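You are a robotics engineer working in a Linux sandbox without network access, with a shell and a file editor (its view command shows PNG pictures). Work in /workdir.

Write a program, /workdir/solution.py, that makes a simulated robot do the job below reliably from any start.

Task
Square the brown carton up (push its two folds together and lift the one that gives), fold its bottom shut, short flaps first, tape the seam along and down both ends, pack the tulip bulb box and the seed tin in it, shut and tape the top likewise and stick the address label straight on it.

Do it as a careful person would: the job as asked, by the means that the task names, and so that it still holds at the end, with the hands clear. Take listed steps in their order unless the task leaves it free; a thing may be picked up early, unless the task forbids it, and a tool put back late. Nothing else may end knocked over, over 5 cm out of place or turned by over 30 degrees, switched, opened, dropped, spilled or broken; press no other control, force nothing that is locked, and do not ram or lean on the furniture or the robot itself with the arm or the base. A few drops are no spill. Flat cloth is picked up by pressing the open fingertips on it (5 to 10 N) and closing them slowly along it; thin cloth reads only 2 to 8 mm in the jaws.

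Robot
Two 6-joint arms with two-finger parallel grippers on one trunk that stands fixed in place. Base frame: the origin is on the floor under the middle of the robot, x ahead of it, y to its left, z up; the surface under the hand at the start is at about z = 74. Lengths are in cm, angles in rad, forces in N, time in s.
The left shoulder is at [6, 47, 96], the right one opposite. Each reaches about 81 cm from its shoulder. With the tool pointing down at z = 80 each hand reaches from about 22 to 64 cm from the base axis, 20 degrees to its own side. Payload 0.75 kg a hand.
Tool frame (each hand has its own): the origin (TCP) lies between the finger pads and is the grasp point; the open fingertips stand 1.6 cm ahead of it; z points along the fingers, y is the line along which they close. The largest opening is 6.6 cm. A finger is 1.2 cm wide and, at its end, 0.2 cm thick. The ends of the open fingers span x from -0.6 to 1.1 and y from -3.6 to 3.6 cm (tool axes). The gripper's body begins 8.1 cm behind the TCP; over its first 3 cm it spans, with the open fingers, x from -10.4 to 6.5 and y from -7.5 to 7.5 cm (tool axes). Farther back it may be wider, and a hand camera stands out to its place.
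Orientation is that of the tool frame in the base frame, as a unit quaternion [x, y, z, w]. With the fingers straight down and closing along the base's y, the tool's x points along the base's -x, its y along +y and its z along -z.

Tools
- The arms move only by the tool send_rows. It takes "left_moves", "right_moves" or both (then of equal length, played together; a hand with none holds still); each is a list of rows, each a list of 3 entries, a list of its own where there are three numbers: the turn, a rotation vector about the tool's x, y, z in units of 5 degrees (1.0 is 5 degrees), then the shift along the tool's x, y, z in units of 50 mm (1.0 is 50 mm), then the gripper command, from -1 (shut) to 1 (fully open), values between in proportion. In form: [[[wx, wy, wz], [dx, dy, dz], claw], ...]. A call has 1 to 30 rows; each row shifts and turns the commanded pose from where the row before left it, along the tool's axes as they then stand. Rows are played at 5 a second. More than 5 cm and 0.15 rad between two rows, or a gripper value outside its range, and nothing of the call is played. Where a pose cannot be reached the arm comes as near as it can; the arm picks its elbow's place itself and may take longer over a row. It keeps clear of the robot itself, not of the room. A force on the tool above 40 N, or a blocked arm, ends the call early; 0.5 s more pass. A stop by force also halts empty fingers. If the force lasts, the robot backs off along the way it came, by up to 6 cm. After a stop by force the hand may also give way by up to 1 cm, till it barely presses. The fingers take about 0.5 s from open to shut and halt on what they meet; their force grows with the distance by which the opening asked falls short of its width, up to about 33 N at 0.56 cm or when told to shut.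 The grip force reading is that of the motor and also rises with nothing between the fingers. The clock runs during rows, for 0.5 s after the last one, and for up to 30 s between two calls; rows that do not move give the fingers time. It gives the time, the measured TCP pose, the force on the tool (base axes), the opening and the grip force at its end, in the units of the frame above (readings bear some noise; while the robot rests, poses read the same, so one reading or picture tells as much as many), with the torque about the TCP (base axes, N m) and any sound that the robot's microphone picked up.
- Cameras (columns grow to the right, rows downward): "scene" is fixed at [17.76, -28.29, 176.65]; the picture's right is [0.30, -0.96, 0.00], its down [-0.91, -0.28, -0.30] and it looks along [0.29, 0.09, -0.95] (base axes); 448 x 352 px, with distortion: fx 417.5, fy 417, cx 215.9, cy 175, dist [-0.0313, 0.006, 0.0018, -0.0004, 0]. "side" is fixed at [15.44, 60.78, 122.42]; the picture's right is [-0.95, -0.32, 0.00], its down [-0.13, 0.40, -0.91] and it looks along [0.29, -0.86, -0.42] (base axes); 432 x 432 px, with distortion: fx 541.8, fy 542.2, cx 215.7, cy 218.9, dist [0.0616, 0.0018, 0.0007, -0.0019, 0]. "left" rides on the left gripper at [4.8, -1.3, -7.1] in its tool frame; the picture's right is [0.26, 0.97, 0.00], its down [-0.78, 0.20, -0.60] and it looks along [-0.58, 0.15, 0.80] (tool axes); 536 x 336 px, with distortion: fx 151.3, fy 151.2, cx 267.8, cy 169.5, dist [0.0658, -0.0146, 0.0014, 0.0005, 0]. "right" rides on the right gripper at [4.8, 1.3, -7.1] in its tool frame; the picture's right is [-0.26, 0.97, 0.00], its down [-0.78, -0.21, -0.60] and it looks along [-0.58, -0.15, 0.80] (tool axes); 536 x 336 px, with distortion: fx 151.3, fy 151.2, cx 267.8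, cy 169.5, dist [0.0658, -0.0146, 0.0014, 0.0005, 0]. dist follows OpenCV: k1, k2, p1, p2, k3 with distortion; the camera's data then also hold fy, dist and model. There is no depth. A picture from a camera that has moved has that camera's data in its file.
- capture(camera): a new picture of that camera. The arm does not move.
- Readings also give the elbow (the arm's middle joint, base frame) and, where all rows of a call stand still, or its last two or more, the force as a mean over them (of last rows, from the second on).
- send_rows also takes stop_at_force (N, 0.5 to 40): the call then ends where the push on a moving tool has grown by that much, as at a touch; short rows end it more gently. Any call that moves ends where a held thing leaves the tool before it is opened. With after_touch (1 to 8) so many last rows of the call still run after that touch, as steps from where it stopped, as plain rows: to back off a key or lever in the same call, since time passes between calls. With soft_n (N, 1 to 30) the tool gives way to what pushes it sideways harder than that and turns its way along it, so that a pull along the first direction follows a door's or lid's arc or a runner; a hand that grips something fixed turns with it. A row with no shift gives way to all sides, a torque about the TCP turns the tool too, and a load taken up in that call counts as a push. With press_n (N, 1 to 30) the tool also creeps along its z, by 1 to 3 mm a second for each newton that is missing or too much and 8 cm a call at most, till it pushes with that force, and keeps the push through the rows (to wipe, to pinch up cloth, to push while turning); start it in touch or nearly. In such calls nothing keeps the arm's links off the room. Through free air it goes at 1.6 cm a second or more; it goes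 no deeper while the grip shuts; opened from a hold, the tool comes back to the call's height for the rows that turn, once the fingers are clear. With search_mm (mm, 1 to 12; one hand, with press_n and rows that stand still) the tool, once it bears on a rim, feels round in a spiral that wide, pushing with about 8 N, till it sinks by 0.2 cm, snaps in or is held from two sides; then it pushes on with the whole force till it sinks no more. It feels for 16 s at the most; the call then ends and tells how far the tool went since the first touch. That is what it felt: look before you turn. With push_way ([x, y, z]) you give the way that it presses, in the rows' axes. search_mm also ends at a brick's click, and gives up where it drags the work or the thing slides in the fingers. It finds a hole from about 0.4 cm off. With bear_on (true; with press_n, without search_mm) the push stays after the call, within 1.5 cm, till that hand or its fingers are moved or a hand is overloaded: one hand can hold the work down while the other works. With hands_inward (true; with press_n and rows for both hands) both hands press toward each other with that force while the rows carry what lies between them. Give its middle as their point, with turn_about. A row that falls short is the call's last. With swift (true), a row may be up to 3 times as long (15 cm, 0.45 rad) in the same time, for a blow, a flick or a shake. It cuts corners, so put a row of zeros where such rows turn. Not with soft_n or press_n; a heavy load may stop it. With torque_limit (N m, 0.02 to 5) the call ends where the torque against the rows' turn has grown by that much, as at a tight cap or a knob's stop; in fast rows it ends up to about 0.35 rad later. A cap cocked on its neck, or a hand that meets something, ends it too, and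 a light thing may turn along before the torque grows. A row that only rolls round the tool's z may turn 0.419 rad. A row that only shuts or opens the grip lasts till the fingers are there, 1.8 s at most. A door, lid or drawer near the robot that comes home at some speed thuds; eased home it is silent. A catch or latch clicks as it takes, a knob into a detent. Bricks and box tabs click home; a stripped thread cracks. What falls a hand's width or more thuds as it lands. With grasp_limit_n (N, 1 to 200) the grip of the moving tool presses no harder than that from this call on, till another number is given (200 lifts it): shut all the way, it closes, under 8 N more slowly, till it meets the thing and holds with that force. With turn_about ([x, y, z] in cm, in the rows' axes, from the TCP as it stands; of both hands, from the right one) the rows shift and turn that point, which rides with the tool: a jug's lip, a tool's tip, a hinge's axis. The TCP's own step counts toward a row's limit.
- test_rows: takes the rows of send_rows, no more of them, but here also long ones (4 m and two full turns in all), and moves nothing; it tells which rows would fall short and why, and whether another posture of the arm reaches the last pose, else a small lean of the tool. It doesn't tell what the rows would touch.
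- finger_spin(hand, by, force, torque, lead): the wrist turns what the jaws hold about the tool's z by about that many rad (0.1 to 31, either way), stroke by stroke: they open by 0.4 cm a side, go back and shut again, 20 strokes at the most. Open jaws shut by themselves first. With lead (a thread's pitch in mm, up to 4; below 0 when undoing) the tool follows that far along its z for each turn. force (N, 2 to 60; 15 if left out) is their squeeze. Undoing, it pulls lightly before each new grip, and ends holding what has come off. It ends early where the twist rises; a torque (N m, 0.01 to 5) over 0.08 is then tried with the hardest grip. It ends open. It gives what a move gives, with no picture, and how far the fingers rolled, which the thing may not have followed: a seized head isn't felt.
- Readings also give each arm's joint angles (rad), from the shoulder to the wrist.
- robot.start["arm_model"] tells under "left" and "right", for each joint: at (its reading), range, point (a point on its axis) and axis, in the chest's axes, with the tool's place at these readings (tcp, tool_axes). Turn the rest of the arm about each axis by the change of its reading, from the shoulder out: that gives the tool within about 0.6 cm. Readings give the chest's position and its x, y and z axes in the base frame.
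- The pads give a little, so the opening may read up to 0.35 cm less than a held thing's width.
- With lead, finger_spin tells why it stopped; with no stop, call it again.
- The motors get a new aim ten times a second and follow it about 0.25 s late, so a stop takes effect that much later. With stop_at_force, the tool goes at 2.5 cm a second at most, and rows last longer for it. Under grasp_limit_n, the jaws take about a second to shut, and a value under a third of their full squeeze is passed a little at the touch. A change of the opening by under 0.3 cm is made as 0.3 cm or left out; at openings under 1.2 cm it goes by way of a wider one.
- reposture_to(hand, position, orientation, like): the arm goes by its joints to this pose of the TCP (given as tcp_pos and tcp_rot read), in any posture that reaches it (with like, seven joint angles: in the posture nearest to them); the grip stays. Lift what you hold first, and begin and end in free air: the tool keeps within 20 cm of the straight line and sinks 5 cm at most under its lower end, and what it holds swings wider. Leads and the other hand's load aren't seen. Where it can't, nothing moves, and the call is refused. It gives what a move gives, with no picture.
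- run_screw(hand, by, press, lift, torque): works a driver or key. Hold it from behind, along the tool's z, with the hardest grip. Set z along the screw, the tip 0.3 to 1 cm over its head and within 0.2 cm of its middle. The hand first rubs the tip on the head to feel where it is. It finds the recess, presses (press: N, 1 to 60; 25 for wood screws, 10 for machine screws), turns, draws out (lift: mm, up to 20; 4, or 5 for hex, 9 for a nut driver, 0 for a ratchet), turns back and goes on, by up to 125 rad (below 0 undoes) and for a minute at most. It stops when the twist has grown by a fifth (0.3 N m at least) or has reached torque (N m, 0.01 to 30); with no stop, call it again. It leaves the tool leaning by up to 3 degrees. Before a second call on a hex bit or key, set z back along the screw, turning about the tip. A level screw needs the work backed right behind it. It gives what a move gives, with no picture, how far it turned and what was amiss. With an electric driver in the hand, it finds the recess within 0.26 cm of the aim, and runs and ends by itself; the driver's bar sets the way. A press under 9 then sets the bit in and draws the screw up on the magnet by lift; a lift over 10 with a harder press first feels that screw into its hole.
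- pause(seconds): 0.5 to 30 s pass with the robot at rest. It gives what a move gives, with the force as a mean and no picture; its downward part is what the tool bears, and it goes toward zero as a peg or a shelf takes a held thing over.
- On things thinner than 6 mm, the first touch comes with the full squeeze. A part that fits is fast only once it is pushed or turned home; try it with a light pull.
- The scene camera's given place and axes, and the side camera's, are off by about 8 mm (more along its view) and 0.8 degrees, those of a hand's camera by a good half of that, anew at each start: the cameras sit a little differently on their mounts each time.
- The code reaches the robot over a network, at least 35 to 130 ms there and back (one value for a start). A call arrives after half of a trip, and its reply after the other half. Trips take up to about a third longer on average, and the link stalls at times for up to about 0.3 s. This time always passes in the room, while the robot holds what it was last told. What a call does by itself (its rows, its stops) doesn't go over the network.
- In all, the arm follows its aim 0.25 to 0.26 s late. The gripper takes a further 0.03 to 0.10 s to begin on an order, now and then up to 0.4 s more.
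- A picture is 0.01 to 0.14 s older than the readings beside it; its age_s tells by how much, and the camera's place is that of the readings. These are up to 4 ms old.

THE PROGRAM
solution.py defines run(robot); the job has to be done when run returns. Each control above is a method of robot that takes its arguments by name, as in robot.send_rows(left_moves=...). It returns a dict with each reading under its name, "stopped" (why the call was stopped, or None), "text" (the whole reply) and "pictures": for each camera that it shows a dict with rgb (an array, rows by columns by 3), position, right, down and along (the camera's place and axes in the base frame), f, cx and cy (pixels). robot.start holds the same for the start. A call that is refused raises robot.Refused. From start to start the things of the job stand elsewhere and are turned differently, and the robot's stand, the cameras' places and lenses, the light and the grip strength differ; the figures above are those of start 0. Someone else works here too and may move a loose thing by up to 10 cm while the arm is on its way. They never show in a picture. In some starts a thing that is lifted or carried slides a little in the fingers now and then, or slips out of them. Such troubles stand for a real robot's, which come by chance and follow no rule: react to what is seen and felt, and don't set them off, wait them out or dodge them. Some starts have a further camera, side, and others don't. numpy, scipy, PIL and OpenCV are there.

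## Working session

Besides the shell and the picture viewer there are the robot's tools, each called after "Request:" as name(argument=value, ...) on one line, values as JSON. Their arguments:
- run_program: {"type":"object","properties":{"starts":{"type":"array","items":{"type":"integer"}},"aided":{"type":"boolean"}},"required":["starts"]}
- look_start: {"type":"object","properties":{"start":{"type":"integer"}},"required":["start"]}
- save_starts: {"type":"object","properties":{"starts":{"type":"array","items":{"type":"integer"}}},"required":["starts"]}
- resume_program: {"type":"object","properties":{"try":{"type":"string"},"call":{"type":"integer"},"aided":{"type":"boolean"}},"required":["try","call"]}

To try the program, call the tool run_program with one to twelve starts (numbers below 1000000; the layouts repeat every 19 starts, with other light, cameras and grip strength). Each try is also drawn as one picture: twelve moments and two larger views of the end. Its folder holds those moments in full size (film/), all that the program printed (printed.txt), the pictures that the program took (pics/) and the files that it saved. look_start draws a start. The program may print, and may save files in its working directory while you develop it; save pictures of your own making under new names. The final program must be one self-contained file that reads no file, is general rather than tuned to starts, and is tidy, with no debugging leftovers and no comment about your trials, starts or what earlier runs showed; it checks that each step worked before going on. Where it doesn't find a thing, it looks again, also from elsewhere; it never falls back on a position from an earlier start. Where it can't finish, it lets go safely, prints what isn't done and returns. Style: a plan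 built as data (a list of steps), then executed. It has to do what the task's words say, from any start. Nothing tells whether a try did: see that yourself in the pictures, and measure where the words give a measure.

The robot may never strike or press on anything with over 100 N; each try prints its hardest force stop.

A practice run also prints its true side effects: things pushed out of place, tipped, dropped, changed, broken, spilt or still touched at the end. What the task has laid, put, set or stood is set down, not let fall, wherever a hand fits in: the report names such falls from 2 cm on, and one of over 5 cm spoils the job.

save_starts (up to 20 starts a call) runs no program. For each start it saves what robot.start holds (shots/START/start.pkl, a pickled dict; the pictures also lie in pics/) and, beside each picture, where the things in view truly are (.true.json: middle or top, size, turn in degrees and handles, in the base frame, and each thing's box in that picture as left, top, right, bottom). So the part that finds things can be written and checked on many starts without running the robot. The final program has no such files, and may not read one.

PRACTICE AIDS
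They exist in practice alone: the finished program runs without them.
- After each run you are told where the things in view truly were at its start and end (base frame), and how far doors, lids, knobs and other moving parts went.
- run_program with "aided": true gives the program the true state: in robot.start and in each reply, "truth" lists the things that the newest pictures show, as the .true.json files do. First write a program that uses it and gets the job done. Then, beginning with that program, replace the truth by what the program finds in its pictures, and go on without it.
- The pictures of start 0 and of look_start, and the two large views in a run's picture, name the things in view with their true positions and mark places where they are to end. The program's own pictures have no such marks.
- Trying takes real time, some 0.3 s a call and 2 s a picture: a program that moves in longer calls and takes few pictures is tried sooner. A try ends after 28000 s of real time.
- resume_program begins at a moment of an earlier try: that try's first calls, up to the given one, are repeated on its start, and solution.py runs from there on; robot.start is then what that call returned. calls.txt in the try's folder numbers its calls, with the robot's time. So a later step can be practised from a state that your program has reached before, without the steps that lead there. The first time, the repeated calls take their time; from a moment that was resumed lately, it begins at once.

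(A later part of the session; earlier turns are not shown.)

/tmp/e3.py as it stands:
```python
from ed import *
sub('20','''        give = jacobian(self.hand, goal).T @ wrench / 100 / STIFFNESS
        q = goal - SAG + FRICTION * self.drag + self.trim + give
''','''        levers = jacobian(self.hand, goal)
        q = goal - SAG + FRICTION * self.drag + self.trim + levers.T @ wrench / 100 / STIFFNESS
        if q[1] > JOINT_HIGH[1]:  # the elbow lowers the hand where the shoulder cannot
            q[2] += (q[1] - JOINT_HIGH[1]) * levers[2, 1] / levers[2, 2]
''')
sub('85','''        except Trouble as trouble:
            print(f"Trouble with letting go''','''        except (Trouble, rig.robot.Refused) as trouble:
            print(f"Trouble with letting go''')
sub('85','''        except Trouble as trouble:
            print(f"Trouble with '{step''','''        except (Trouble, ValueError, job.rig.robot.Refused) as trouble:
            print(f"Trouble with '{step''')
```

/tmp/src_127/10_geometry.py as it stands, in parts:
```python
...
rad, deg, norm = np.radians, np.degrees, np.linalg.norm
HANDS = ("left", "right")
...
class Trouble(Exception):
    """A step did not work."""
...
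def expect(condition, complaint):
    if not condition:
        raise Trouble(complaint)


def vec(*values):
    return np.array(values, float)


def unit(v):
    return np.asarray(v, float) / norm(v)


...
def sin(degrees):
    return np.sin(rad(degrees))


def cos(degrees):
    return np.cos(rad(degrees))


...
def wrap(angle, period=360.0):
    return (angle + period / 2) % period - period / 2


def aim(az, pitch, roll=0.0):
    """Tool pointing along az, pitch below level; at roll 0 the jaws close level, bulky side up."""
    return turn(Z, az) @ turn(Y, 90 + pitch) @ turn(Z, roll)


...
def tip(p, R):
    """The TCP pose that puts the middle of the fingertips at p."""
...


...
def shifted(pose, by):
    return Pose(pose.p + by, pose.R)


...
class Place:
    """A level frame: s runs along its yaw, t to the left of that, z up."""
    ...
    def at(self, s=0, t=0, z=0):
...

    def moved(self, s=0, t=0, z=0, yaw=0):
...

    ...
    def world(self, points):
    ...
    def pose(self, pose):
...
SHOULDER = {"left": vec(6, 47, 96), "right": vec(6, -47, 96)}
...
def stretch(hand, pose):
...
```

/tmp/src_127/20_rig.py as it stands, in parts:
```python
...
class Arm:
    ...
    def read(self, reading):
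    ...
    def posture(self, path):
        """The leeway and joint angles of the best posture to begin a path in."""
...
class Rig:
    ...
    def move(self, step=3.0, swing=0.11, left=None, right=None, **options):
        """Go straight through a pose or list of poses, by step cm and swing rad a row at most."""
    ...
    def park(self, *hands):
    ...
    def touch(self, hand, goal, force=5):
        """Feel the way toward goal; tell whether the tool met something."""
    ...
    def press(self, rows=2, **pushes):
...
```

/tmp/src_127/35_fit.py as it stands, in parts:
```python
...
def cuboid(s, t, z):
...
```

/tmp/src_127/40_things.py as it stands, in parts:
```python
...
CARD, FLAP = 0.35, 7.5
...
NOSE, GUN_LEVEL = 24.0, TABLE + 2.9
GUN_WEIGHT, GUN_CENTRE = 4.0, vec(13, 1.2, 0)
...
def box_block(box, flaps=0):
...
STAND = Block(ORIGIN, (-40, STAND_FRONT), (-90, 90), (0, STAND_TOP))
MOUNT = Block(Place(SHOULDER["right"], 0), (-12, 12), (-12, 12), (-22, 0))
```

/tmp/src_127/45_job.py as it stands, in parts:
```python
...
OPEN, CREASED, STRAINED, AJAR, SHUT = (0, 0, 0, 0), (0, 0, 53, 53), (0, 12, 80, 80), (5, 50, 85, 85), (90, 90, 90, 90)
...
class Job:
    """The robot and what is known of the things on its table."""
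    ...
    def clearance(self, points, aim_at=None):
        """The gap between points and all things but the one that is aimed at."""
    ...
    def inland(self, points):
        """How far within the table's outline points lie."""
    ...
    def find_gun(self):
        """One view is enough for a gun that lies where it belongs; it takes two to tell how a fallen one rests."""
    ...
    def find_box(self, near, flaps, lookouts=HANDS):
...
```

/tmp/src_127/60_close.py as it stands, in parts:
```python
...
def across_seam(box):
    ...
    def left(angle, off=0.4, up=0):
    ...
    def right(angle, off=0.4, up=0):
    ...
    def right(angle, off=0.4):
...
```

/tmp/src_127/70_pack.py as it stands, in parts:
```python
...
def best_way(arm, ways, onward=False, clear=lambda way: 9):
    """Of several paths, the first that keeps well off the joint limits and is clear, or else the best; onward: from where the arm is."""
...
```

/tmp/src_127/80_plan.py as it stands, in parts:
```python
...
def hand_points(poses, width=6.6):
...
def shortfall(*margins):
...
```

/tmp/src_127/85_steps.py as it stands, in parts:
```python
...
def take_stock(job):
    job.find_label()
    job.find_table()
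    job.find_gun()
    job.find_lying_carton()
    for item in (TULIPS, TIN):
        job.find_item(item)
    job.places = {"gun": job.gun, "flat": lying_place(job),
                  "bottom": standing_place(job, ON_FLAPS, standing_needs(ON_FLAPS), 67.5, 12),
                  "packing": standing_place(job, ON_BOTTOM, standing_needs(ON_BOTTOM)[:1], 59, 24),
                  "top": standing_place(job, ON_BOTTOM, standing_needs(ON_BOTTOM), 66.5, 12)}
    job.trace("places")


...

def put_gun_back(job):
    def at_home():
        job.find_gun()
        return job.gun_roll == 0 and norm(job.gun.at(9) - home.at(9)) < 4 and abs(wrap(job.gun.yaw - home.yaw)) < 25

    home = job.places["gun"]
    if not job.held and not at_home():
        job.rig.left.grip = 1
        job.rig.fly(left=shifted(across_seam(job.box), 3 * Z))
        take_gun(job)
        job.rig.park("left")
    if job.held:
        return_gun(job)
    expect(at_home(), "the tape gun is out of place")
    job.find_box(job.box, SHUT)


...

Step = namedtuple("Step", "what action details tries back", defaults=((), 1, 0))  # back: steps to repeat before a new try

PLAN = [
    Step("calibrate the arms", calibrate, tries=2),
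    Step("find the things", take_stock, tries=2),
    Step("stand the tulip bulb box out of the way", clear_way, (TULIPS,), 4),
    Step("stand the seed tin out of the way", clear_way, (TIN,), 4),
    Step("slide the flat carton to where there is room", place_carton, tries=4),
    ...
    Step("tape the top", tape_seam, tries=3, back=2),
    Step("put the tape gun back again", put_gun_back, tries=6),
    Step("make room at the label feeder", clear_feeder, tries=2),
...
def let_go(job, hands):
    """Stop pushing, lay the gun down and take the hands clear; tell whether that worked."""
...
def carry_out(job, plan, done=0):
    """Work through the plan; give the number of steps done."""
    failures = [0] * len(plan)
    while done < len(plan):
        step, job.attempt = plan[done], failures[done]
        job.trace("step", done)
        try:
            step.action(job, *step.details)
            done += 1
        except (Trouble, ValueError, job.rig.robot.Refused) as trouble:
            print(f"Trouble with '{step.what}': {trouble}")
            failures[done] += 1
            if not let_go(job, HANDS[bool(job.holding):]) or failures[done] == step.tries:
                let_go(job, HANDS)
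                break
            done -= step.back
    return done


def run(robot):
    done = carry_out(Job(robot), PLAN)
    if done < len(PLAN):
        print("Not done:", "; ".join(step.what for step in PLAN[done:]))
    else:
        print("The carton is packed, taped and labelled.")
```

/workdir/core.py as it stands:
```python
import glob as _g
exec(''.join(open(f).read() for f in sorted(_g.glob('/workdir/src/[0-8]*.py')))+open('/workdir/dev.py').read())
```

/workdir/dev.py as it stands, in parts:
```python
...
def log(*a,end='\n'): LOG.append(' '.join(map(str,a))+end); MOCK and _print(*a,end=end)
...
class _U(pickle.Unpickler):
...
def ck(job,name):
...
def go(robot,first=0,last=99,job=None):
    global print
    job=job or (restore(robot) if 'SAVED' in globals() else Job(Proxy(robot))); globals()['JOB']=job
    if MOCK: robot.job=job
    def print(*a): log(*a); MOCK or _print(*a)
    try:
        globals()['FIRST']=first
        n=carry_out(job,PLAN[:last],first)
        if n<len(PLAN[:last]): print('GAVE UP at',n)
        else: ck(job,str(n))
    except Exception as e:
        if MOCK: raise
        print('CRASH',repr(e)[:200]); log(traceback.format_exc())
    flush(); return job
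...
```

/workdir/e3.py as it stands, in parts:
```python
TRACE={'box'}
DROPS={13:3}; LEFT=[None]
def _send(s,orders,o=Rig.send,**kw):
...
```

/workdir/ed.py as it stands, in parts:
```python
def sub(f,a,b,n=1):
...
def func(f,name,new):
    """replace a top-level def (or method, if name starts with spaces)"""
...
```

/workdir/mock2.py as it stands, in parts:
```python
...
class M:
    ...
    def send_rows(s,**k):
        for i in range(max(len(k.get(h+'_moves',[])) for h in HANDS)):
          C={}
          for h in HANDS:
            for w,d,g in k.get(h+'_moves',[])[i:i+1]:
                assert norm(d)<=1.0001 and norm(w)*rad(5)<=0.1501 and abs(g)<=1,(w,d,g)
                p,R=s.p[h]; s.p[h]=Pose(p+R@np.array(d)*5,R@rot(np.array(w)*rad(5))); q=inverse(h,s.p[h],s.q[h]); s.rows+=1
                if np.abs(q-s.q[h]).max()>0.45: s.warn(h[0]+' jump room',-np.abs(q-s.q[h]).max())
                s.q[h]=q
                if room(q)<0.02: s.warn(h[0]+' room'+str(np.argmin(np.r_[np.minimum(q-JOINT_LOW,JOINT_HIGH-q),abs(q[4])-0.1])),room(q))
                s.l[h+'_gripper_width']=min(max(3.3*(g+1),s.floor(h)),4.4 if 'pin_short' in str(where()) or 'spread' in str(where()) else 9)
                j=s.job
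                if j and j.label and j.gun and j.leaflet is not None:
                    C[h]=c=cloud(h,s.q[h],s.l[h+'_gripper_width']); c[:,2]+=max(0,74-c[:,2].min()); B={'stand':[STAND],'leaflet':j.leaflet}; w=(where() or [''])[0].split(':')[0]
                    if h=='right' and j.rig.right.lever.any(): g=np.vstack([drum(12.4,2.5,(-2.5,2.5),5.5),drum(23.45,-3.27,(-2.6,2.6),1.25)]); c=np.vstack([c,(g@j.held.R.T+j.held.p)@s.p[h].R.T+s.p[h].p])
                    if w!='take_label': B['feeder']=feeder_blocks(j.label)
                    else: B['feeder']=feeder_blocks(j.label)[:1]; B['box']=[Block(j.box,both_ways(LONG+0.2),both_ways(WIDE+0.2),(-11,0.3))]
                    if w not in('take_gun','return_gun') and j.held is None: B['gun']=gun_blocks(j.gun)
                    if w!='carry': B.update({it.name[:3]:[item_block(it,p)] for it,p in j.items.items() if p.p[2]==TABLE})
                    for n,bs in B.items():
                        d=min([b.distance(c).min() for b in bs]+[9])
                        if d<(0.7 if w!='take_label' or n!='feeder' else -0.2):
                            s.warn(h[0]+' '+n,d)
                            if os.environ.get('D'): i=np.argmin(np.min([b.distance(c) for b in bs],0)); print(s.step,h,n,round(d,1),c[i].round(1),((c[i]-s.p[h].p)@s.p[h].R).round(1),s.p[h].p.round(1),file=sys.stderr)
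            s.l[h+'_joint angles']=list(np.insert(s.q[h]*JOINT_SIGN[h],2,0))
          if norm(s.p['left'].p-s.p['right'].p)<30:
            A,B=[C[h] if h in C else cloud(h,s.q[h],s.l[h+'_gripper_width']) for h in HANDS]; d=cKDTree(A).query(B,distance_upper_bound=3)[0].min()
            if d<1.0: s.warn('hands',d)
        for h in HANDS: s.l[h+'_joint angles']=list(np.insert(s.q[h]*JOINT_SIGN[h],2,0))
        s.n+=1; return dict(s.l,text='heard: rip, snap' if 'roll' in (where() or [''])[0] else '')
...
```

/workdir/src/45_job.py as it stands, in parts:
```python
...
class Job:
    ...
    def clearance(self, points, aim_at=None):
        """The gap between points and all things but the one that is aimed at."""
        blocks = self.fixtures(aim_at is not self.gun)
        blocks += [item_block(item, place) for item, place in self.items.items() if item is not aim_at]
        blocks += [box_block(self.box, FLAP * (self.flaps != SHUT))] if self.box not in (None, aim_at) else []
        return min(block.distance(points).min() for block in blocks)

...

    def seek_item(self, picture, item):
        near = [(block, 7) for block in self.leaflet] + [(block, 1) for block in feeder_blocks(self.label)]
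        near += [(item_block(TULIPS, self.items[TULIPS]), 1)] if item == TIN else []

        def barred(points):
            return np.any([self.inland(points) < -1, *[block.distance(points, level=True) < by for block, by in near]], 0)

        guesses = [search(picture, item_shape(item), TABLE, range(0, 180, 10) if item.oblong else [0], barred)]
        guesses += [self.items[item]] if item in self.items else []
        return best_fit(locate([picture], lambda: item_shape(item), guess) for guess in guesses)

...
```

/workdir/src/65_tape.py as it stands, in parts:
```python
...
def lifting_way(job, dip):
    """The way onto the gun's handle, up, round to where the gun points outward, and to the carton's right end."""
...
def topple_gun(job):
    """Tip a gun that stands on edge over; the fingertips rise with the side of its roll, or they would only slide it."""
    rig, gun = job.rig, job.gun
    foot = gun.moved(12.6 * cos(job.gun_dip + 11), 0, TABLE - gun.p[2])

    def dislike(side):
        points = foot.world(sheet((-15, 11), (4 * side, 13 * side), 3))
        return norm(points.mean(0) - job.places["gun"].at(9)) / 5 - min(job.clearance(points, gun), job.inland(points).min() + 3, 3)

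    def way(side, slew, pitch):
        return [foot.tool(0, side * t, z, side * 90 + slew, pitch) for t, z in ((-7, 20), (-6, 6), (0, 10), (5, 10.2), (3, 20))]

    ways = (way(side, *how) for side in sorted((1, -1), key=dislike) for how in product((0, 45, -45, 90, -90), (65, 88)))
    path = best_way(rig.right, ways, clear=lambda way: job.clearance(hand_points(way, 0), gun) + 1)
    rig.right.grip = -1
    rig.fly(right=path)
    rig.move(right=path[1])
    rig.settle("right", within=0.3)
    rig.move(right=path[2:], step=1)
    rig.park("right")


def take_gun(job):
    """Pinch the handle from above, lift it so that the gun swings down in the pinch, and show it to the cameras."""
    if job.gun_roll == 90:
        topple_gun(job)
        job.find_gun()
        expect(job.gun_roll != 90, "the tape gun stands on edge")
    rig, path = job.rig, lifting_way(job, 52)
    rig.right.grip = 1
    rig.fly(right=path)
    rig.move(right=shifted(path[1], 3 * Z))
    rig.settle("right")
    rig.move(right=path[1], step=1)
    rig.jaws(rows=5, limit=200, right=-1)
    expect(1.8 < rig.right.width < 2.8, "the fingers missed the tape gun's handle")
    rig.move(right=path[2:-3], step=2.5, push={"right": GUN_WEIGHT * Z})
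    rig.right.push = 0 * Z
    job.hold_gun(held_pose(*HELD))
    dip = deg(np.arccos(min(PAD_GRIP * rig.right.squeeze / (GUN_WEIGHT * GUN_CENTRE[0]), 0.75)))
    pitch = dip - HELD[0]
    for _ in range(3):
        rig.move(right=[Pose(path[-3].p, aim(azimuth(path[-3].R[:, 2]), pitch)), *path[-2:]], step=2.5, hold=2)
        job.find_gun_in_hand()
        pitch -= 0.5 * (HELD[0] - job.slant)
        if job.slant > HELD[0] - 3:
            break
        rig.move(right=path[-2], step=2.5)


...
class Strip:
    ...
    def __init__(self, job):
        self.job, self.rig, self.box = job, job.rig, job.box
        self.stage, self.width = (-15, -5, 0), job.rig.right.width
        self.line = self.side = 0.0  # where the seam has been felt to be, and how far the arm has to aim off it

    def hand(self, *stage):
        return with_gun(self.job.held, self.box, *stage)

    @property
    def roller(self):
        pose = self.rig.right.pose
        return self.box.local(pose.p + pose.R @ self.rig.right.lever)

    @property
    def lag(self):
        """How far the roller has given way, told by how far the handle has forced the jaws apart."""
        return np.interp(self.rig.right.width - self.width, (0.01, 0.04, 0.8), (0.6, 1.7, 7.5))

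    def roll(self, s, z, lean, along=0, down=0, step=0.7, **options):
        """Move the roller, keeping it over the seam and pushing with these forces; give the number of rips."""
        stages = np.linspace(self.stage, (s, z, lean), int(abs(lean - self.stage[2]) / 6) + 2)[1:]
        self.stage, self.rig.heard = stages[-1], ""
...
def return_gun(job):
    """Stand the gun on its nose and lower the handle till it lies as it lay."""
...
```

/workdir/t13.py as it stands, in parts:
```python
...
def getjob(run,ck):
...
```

```bash
cd /workdir && cat > /tmp/p4.py <<'EOF'
from ed import *
sub('65','''def take_gun(job):''','''def drag_gun(job):
    """Press on a fallen gun's roll and draw it to where there is room to lift it, unless it has that."""
    rig, gun = job.rig, job.gun.moved(z=GUN_LEVEL - job.gun.p[2])
    ends = vec(gun.p, gun.at(*GUN_CENTRE * (1, cos(job.gun_roll), 1)))

    def dislike(by):
        reach = norm((ends + by - SHOULDER["right"])[:, :2], axis=1)
        return norm(by) + shortfall(job.clearance(ends + by, gun) - 15, job.inland(ends[1] + by) - 9, reach[0] - 26, 48 - reach.max())

    def way(az, pitch):
        return [tip(ends[1] + share * by + z * Z, aim(az, pitch)) for share, z in ((0, 18), (0, 5), (0, 1), (1, 3), (1, 18))]

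    by = min(cuboid(range(-24, 25, 3), range(-39, 22, 3), 0), key=dislike)
    if norm(by) > 3.5:
        path = best_way(rig.right, (way(az, pitch) for pitch in (88, 74) for az in (0, -45, 45, -90, 90, -135, 135)),
                        clear=lambda way: job.clearance(hand_points(way, 0), gun) - 1)
        rig.right.grip = -1
        rig.fly(right=path)
        rig.move(right=path[1], step=2)
        expect(rig.touch("right", path[2], 7), "the fingers missed the tape gun")
        rig.press(right=-8 * Z)
        rig.move(right=shifted(rig.right.target, by + unit(by)), step=1)
        rig.move(right=path[-1], push={"right": 0 * Z})
        rig.park("right")
        job.find_gun()


def free_gun(job):
    """Get a gun that has fallen or been moved to lie flat and in the open."""
    if job.gun_roll == 90:
        topple_gun(job)
    if not job.gun_at_home:
        drag_gun(job)


def take_gun(job):''')
sub('65','''    if job.gun_roll == 90:
        topple_gun(job)
        job.find_gun()
        expect(job.gun_roll != 90, "the tape gun stands on edge")
    rig, path =''','''    rig, path =''')
sub('65','''    rig.move(right=path[2:], step=1)
    rig.park("right")
''','''    rig.move(right=path[2:], step=1)
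    rig.park("right")
    job.find_gun()
    expect(job.gun_roll != 90, "the tape gun stands on edge")
''')
sub('45','''        blocks += [box_block(self.box, FLAP * (self.flaps != SHUT))] if self.box not in (None, aim_at) else []
''','''        above = 20 if self.holding else FLAP * (self.flaps != SHUT)
        blocks += [box_block(self.box, above)] if self.box not in (None, aim_at) else []
''')
sub('45','''    def seek_item(self''','''    @property
    def gun_at_home(self):
        home = self.places["gun"]
        return self.gun_roll == 0 and norm(self.gun.at(9) - home.at(9)) < 4 and abs(wrap(self.gun.yaw - home.yaw)) < 20

    def seek_item(self''')
func('85','put_gun_back','''def put_gun_back(job):
    if not job.held:
        job.find_box(job.box, SHUT)
        job.find_gun()
        free_gun(job)
    if not job.held and not job.gun_at_home:
        job.rig.left.grip = 1
        job.rig.fly(left=shifted(across_seam(job.box), 3 * Z))
        take_gun(job)
        job.rig.park("left")
    if job.held:
        return_gun(job)
        job.find_gun()
    expect(job.gun_at_home, "the tape gun is out of place")
    job.find_box(job.box, SHUT)
''')
sub('85','''    job.find_gun()
    take_gun(job)


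def tape_seam''','''    job.find_gun()
    free_gun(job)
    take_gun(job)


def tape_seam''')
sub('85','''Step = namedtuple("Step", "what action details tries back", defaults=((), 1, 0))  # back: steps to repeat before a new try
''','''# back: how many steps to repeat before a new try; vital: whether the later steps depend on this one
Step = namedtuple("Step", "what action details tries back vital", defaults=((), 1, 0, True))
''')
sub('85','''Step("put the tape gun back again", put_gun_back, tries=6)''','''Step("put the tape gun back again", put_gun_back, tries=4, vital=False)''')
sub('85','''    """Work through the plan; give the number of steps done."""
    failures = [0] * len(plan)
''','''    """Work through the plan; give the steps that are not done."""
    failures, skipped = [0] * len(plan), []
''')
sub('85','''            if not let_go(job, HANDS[bool(job.holding):]) or failures[done] == step.tries:
                let_go(job, HANDS)
                break
            done -= step.back
    return done
''','''            spent = failures[done] == step.tries
            if not let_go(job, HANDS[bool(job.holding):]) or spent and step.vital:
                let_go(job, HANDS)
                break
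            skipped += [step] * spent
            done += 1 if spent else -step.back
    return skipped + plan[done:]
''')
func('85','run','''def run(robot):
    undone = carry_out(Job(robot), PLAN)
    if undone:
        print("Not done:", "; ".join(step.what for step in undone))
    else:
        print("The carton is packed, taped and labelled.")
''')
EOF
PYTHONPATH=. python3 /tmp/p4.py; tail -8 src/85_steps.py; python3 - <<'EOF'
s=open('/workdir/dev.py').read()
s=s.replace("""        if n<len(PLAN[:last]): print('GAVE UP at',n)
        else: ck(job,str(n))""","""        if n: print('GAVE UP at',PLAN.index(n[0]))
        else: ck(job,str(len(PLAN[:last])))""")
open('/workdir/dev.py','w').write(s)
s=open('/workdir/mock2.py').read()
s=s.replace("w not in('take_gun','return_gun')","w not in('take_gun','return_gun','drag_gun')").replace("B={'stand':[STAND],","B={'stand':[STAND],'mount':[MOUNT],")
open('/workdir/mock2.py','w').write(s)
EOF
cat > t73.py <<'EOF'
from t13 import *
import t13,sys,types
G=drag_gun.__globals__
rng=np.random.default_rng(1); bad=0;n=0;dr=0
J=[getjob(r,13) for r in [d[5:] for d in sorted(glob.glob('runs/122_*'))[:12]]]
class R:
    def __init__(s,r): s.right=r.right; s.path=None
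    def fly(s,right): s.path=right
    def __getattr__(s,k): return lambda *a,**k:True
while n<120:
    j=J[n%len(J)]; c=vec(rng.normal(38,8),rng.normal(-43,11),GUN_LEVEL); g=Place(c,rng.uniform(-180,180)).moved(-12)
    pts=g.world(cuboid((-6,0,6,12,18,24),0,0)); j.gun=g; j.gun_roll=int(rng.choice([0,180])); j.holding=across_seam
    if j.clearance(pts,g)<1.2 or j.clearance(c[None],g)<5 or j.inland(c)<3: continue
    n+=1; rig=j.rig; j.rig=R(rig); j.find_gun=lambda:0; drag_gun(j); p=j.rig.path; j.rig=rig; s=''; g0=g
    if p:
        dr+=1; j.gun=g=Place(g.p+p[-1].p-p[0].p,g.yaw); l=rig.right.posture(p)[0]; cl=j.clearance(hand_points(p,0),g)
        if l<0 or cl<1: s+=f' DRAG leeway {l:.2f} clear {cl:.1f}'
    w=lifting_way(j,52); l=j.rig.right.posture(w)[0]; cl=j.clearance(hand_points(w[:3]),g); st=min(stretch('right',p) for p in w)
    no=j.clearance(vec(*[pose.p + far * (cos(j.gun_roll) * cos(52) * np.cross(pose.R[:, 1], Z) - sin(52) * Z) for pose, far in product(w[4:-3], (14, NOSE))]),g)
    if l<0 or cl<1 or no<1: s+=f' LIFT leeway {l:.2f} clear {cl:.1f} nose {no:.1f} wrist {st:.0f}'
    if s: bad+=1; print(g0.p[:2].round(),g.p[:2].round(),round(g.yaw),j.gun_roll,j.places['gun'].p[:2].round(),s)
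print(bad,dr,n)
EOF
time python3 t73.py
```

```text
def run(robot):
    undone = carry_out(Job(robot), PLAN)
    if undone:
        print("Not done:", "; ".join(step.what for step in undone))
    else:
        print("The carton is packed, taped and labelled.")
[ 41. -43.] [ 41. -70.] 128 180 [ 34. -59.]  DRAG leeway 0.49 clear -1.6
[ 32. -29.] [ 50. -50.] -103 180 [ 36. -62.]  DRAG leeway 0.07 clear 0.8
[ 45. -71.] [ 33. -83.] 119 0 [ 26. -63.]  LIFT leeway -0.03 clear 5.5 nose 6.8 wrist 27
[ 39. -32.] [ 27. -29.] -86 180 [ 30. -56.]  DRAG leeway 0.05 clear -0.0
[ 23. -25.] [ 38. -61.] -67 180 [ 34. -59.]  DRAG leeway 0.08 clear 0.3
[ 33. -42.] [ 42. -60.] 54 0 [ 34. -59.]  DRAG leeway 0.52 clear -0.2
[ 44. -47.] [ 47. -74.] 149 0 [ 40. -58.]  LIFT leeway -0.04 clear 17.3 nose 10.6 wrist 38
[ 32. -67.] [ 50. -58.] 112 0 [ 34. -59.]  DRAG leeway 0.21 clear 0.8
[ 22. -29.] [ 40. -32.] -80 0 [ 26. -63.]  DRAG leeway 0.18 clear 1.0
[ 43. -43.] [ 43. -70.] 145 0 [ 36. -72.]  LIFT leeway -0.02 clear 13.5 nose 7.8 wrist 35
[ 31. -47.] [ 46. -56.] 92 180 [ 30. -56.]  DRAG leeway 0.06 clear 0.2
[ 26. -24.] [ 32. -57.] -46 180 [ 31. -54.]  DRAG leeway 0.18 clear 0.6
12 120 120
real	0m45.113s
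user	0m43.610s
sys	0m0.124s
```

```bash
cd /workdir && cat > /tmp/p5.py <<'EOF'
from ed import *
sub('65','''        reach = norm((ends + by - SHOULDER["right"])[:, :2], axis=1)
        return norm(by) + shortfall(job.clearance(ends + by, gun) - 15, job.inland(ends[1] + by) - 9, reach[0] - 26, 48 - reach.max())
''','''        handle, roll = ends + by
        reach = norm((handle - SHOULDER["right"])[:2])
        return 2 * norm(by) + shortfall(job.clearance(handle, gun) - 13, job.clearance(roll, gun) - 11, 2 * (job.inland(roll) - 8),
                                        reach - 25, 47 - reach, (6 - norm(roll - job.places["gun"].at(10))) / 2)
''')
EOF
PYTHONPATH=. python3 /tmp/p5.py; python3 t73.py
```

```text
[ 41. -43.] [ 44. -67.] 128 180 [ 34. -59.]  DRAG leeway 0.51 clear -1.6
[ 32. -29.] [ 50. -41.] -103 180 [ 36. -62.]  DRAG leeway 0.07 clear 0.8
[ 39. -32.] [ 27. -35.] -86 180 [ 30. -56.]  DRAG leeway 0.03 clear -0.0
[ 23. -25.] [ 47. -34.] -67 180 [ 34. -59.]  DRAG leeway 0.11 clear 0.3
[ 24. -33.] [ 27. -57.] -49 180 [ 34. -59.]  LIFT leeway 0.15 clear 1.0 nose 9.0 wrist 24
[ 55. -54.] [ 52. -69.] 150 0 [ 40. -58.]  LIFT leeway -0.02 clear 12.8 nose 10.5 wrist 38
[ 33. -42.] [ 39. -60.] 54 0 [ 34. -59.]  DRAG leeway 0.52 clear -0.2
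[ 49. -58.] [ 49. -43.] -179 0 [ 29. -57.]  LIFT leeway -0.02 clear 8.9 nose 9.3 wrist 30
[ 32. -67.] [ 47. -61.] 112 0 [ 34. -59.]  DRAG leeway 0.21 clear 0.8
[ 22. -29.] [ 43. -41.] -80 0 [ 26. -63.]  DRAG leeway 0.18 clear 1.0
[ 31. -47.] [ 43. -65.] 92 180 [ 30. -56.]  DRAG leeway 0.06 clear 0.2
[ 26. -24.] [ 29. -51.] -46 180 [ 31. -54.]  DRAG leeway 0.18 clear 0.6
12 120 120
```

```bash
cd /workdir && sed -i 's/for pitch in (88, 74) for az in (0, -45/for pitch in (88, 74, 62) for az in (0, -45/' src/65_tape.py && sed -i 's/^DROPS={13:3}/DROPS={11:4,13:1}/; s/LEFT\[0\]=int(RNG.integers(2,12).*$/LEFT[0]=int(RNG.integers(4,17) if FIRST==11 else RNG.integers(4,11))/; s/tries=8/tries=9/' e3.py && python3 mk.py e3.py 4 | cut -c1-200; cat > gl.sh <<'EOF'
#!/bin/bash
for d in runs/$1_start*; do echo "--- $d"; sed -n '/^## 11/,$p' $d/log.txt | grep -o "DROP.*\|see tape gun.*\|Trouble.*\|see standing carton ([^)]*)" | sed "s/Trouble with '[^']*'/T/; s/see tape gun/g/; s/see standing carton/box/; s/the force on the tool passed its limit at//; s/(the readings.*stop)//;s/; the comm.*//; s/DROP\(...\).*->/D\1/" | grep -v "m=0.00\|T: dropped" | sed 's/ m=/ /; s/ #[0-9]*//; s/  */ /g; s/\([0-9][0-9]\)\.[0-9]/\1/g' | cut -c1-90 | awk '/^box/{if($0==b)next; b=$0} {k=substr($0,1,12)} k!=p{printf "%s%s", /^D|^T/?"\n":" | ", $0} {p=k} END{print ""}' | head -22; done
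EOF
chmod +x gl.sh
```

```text
4 calls 197 rows 1478 11s {'7.stand_carton r stand': 0.5}
```

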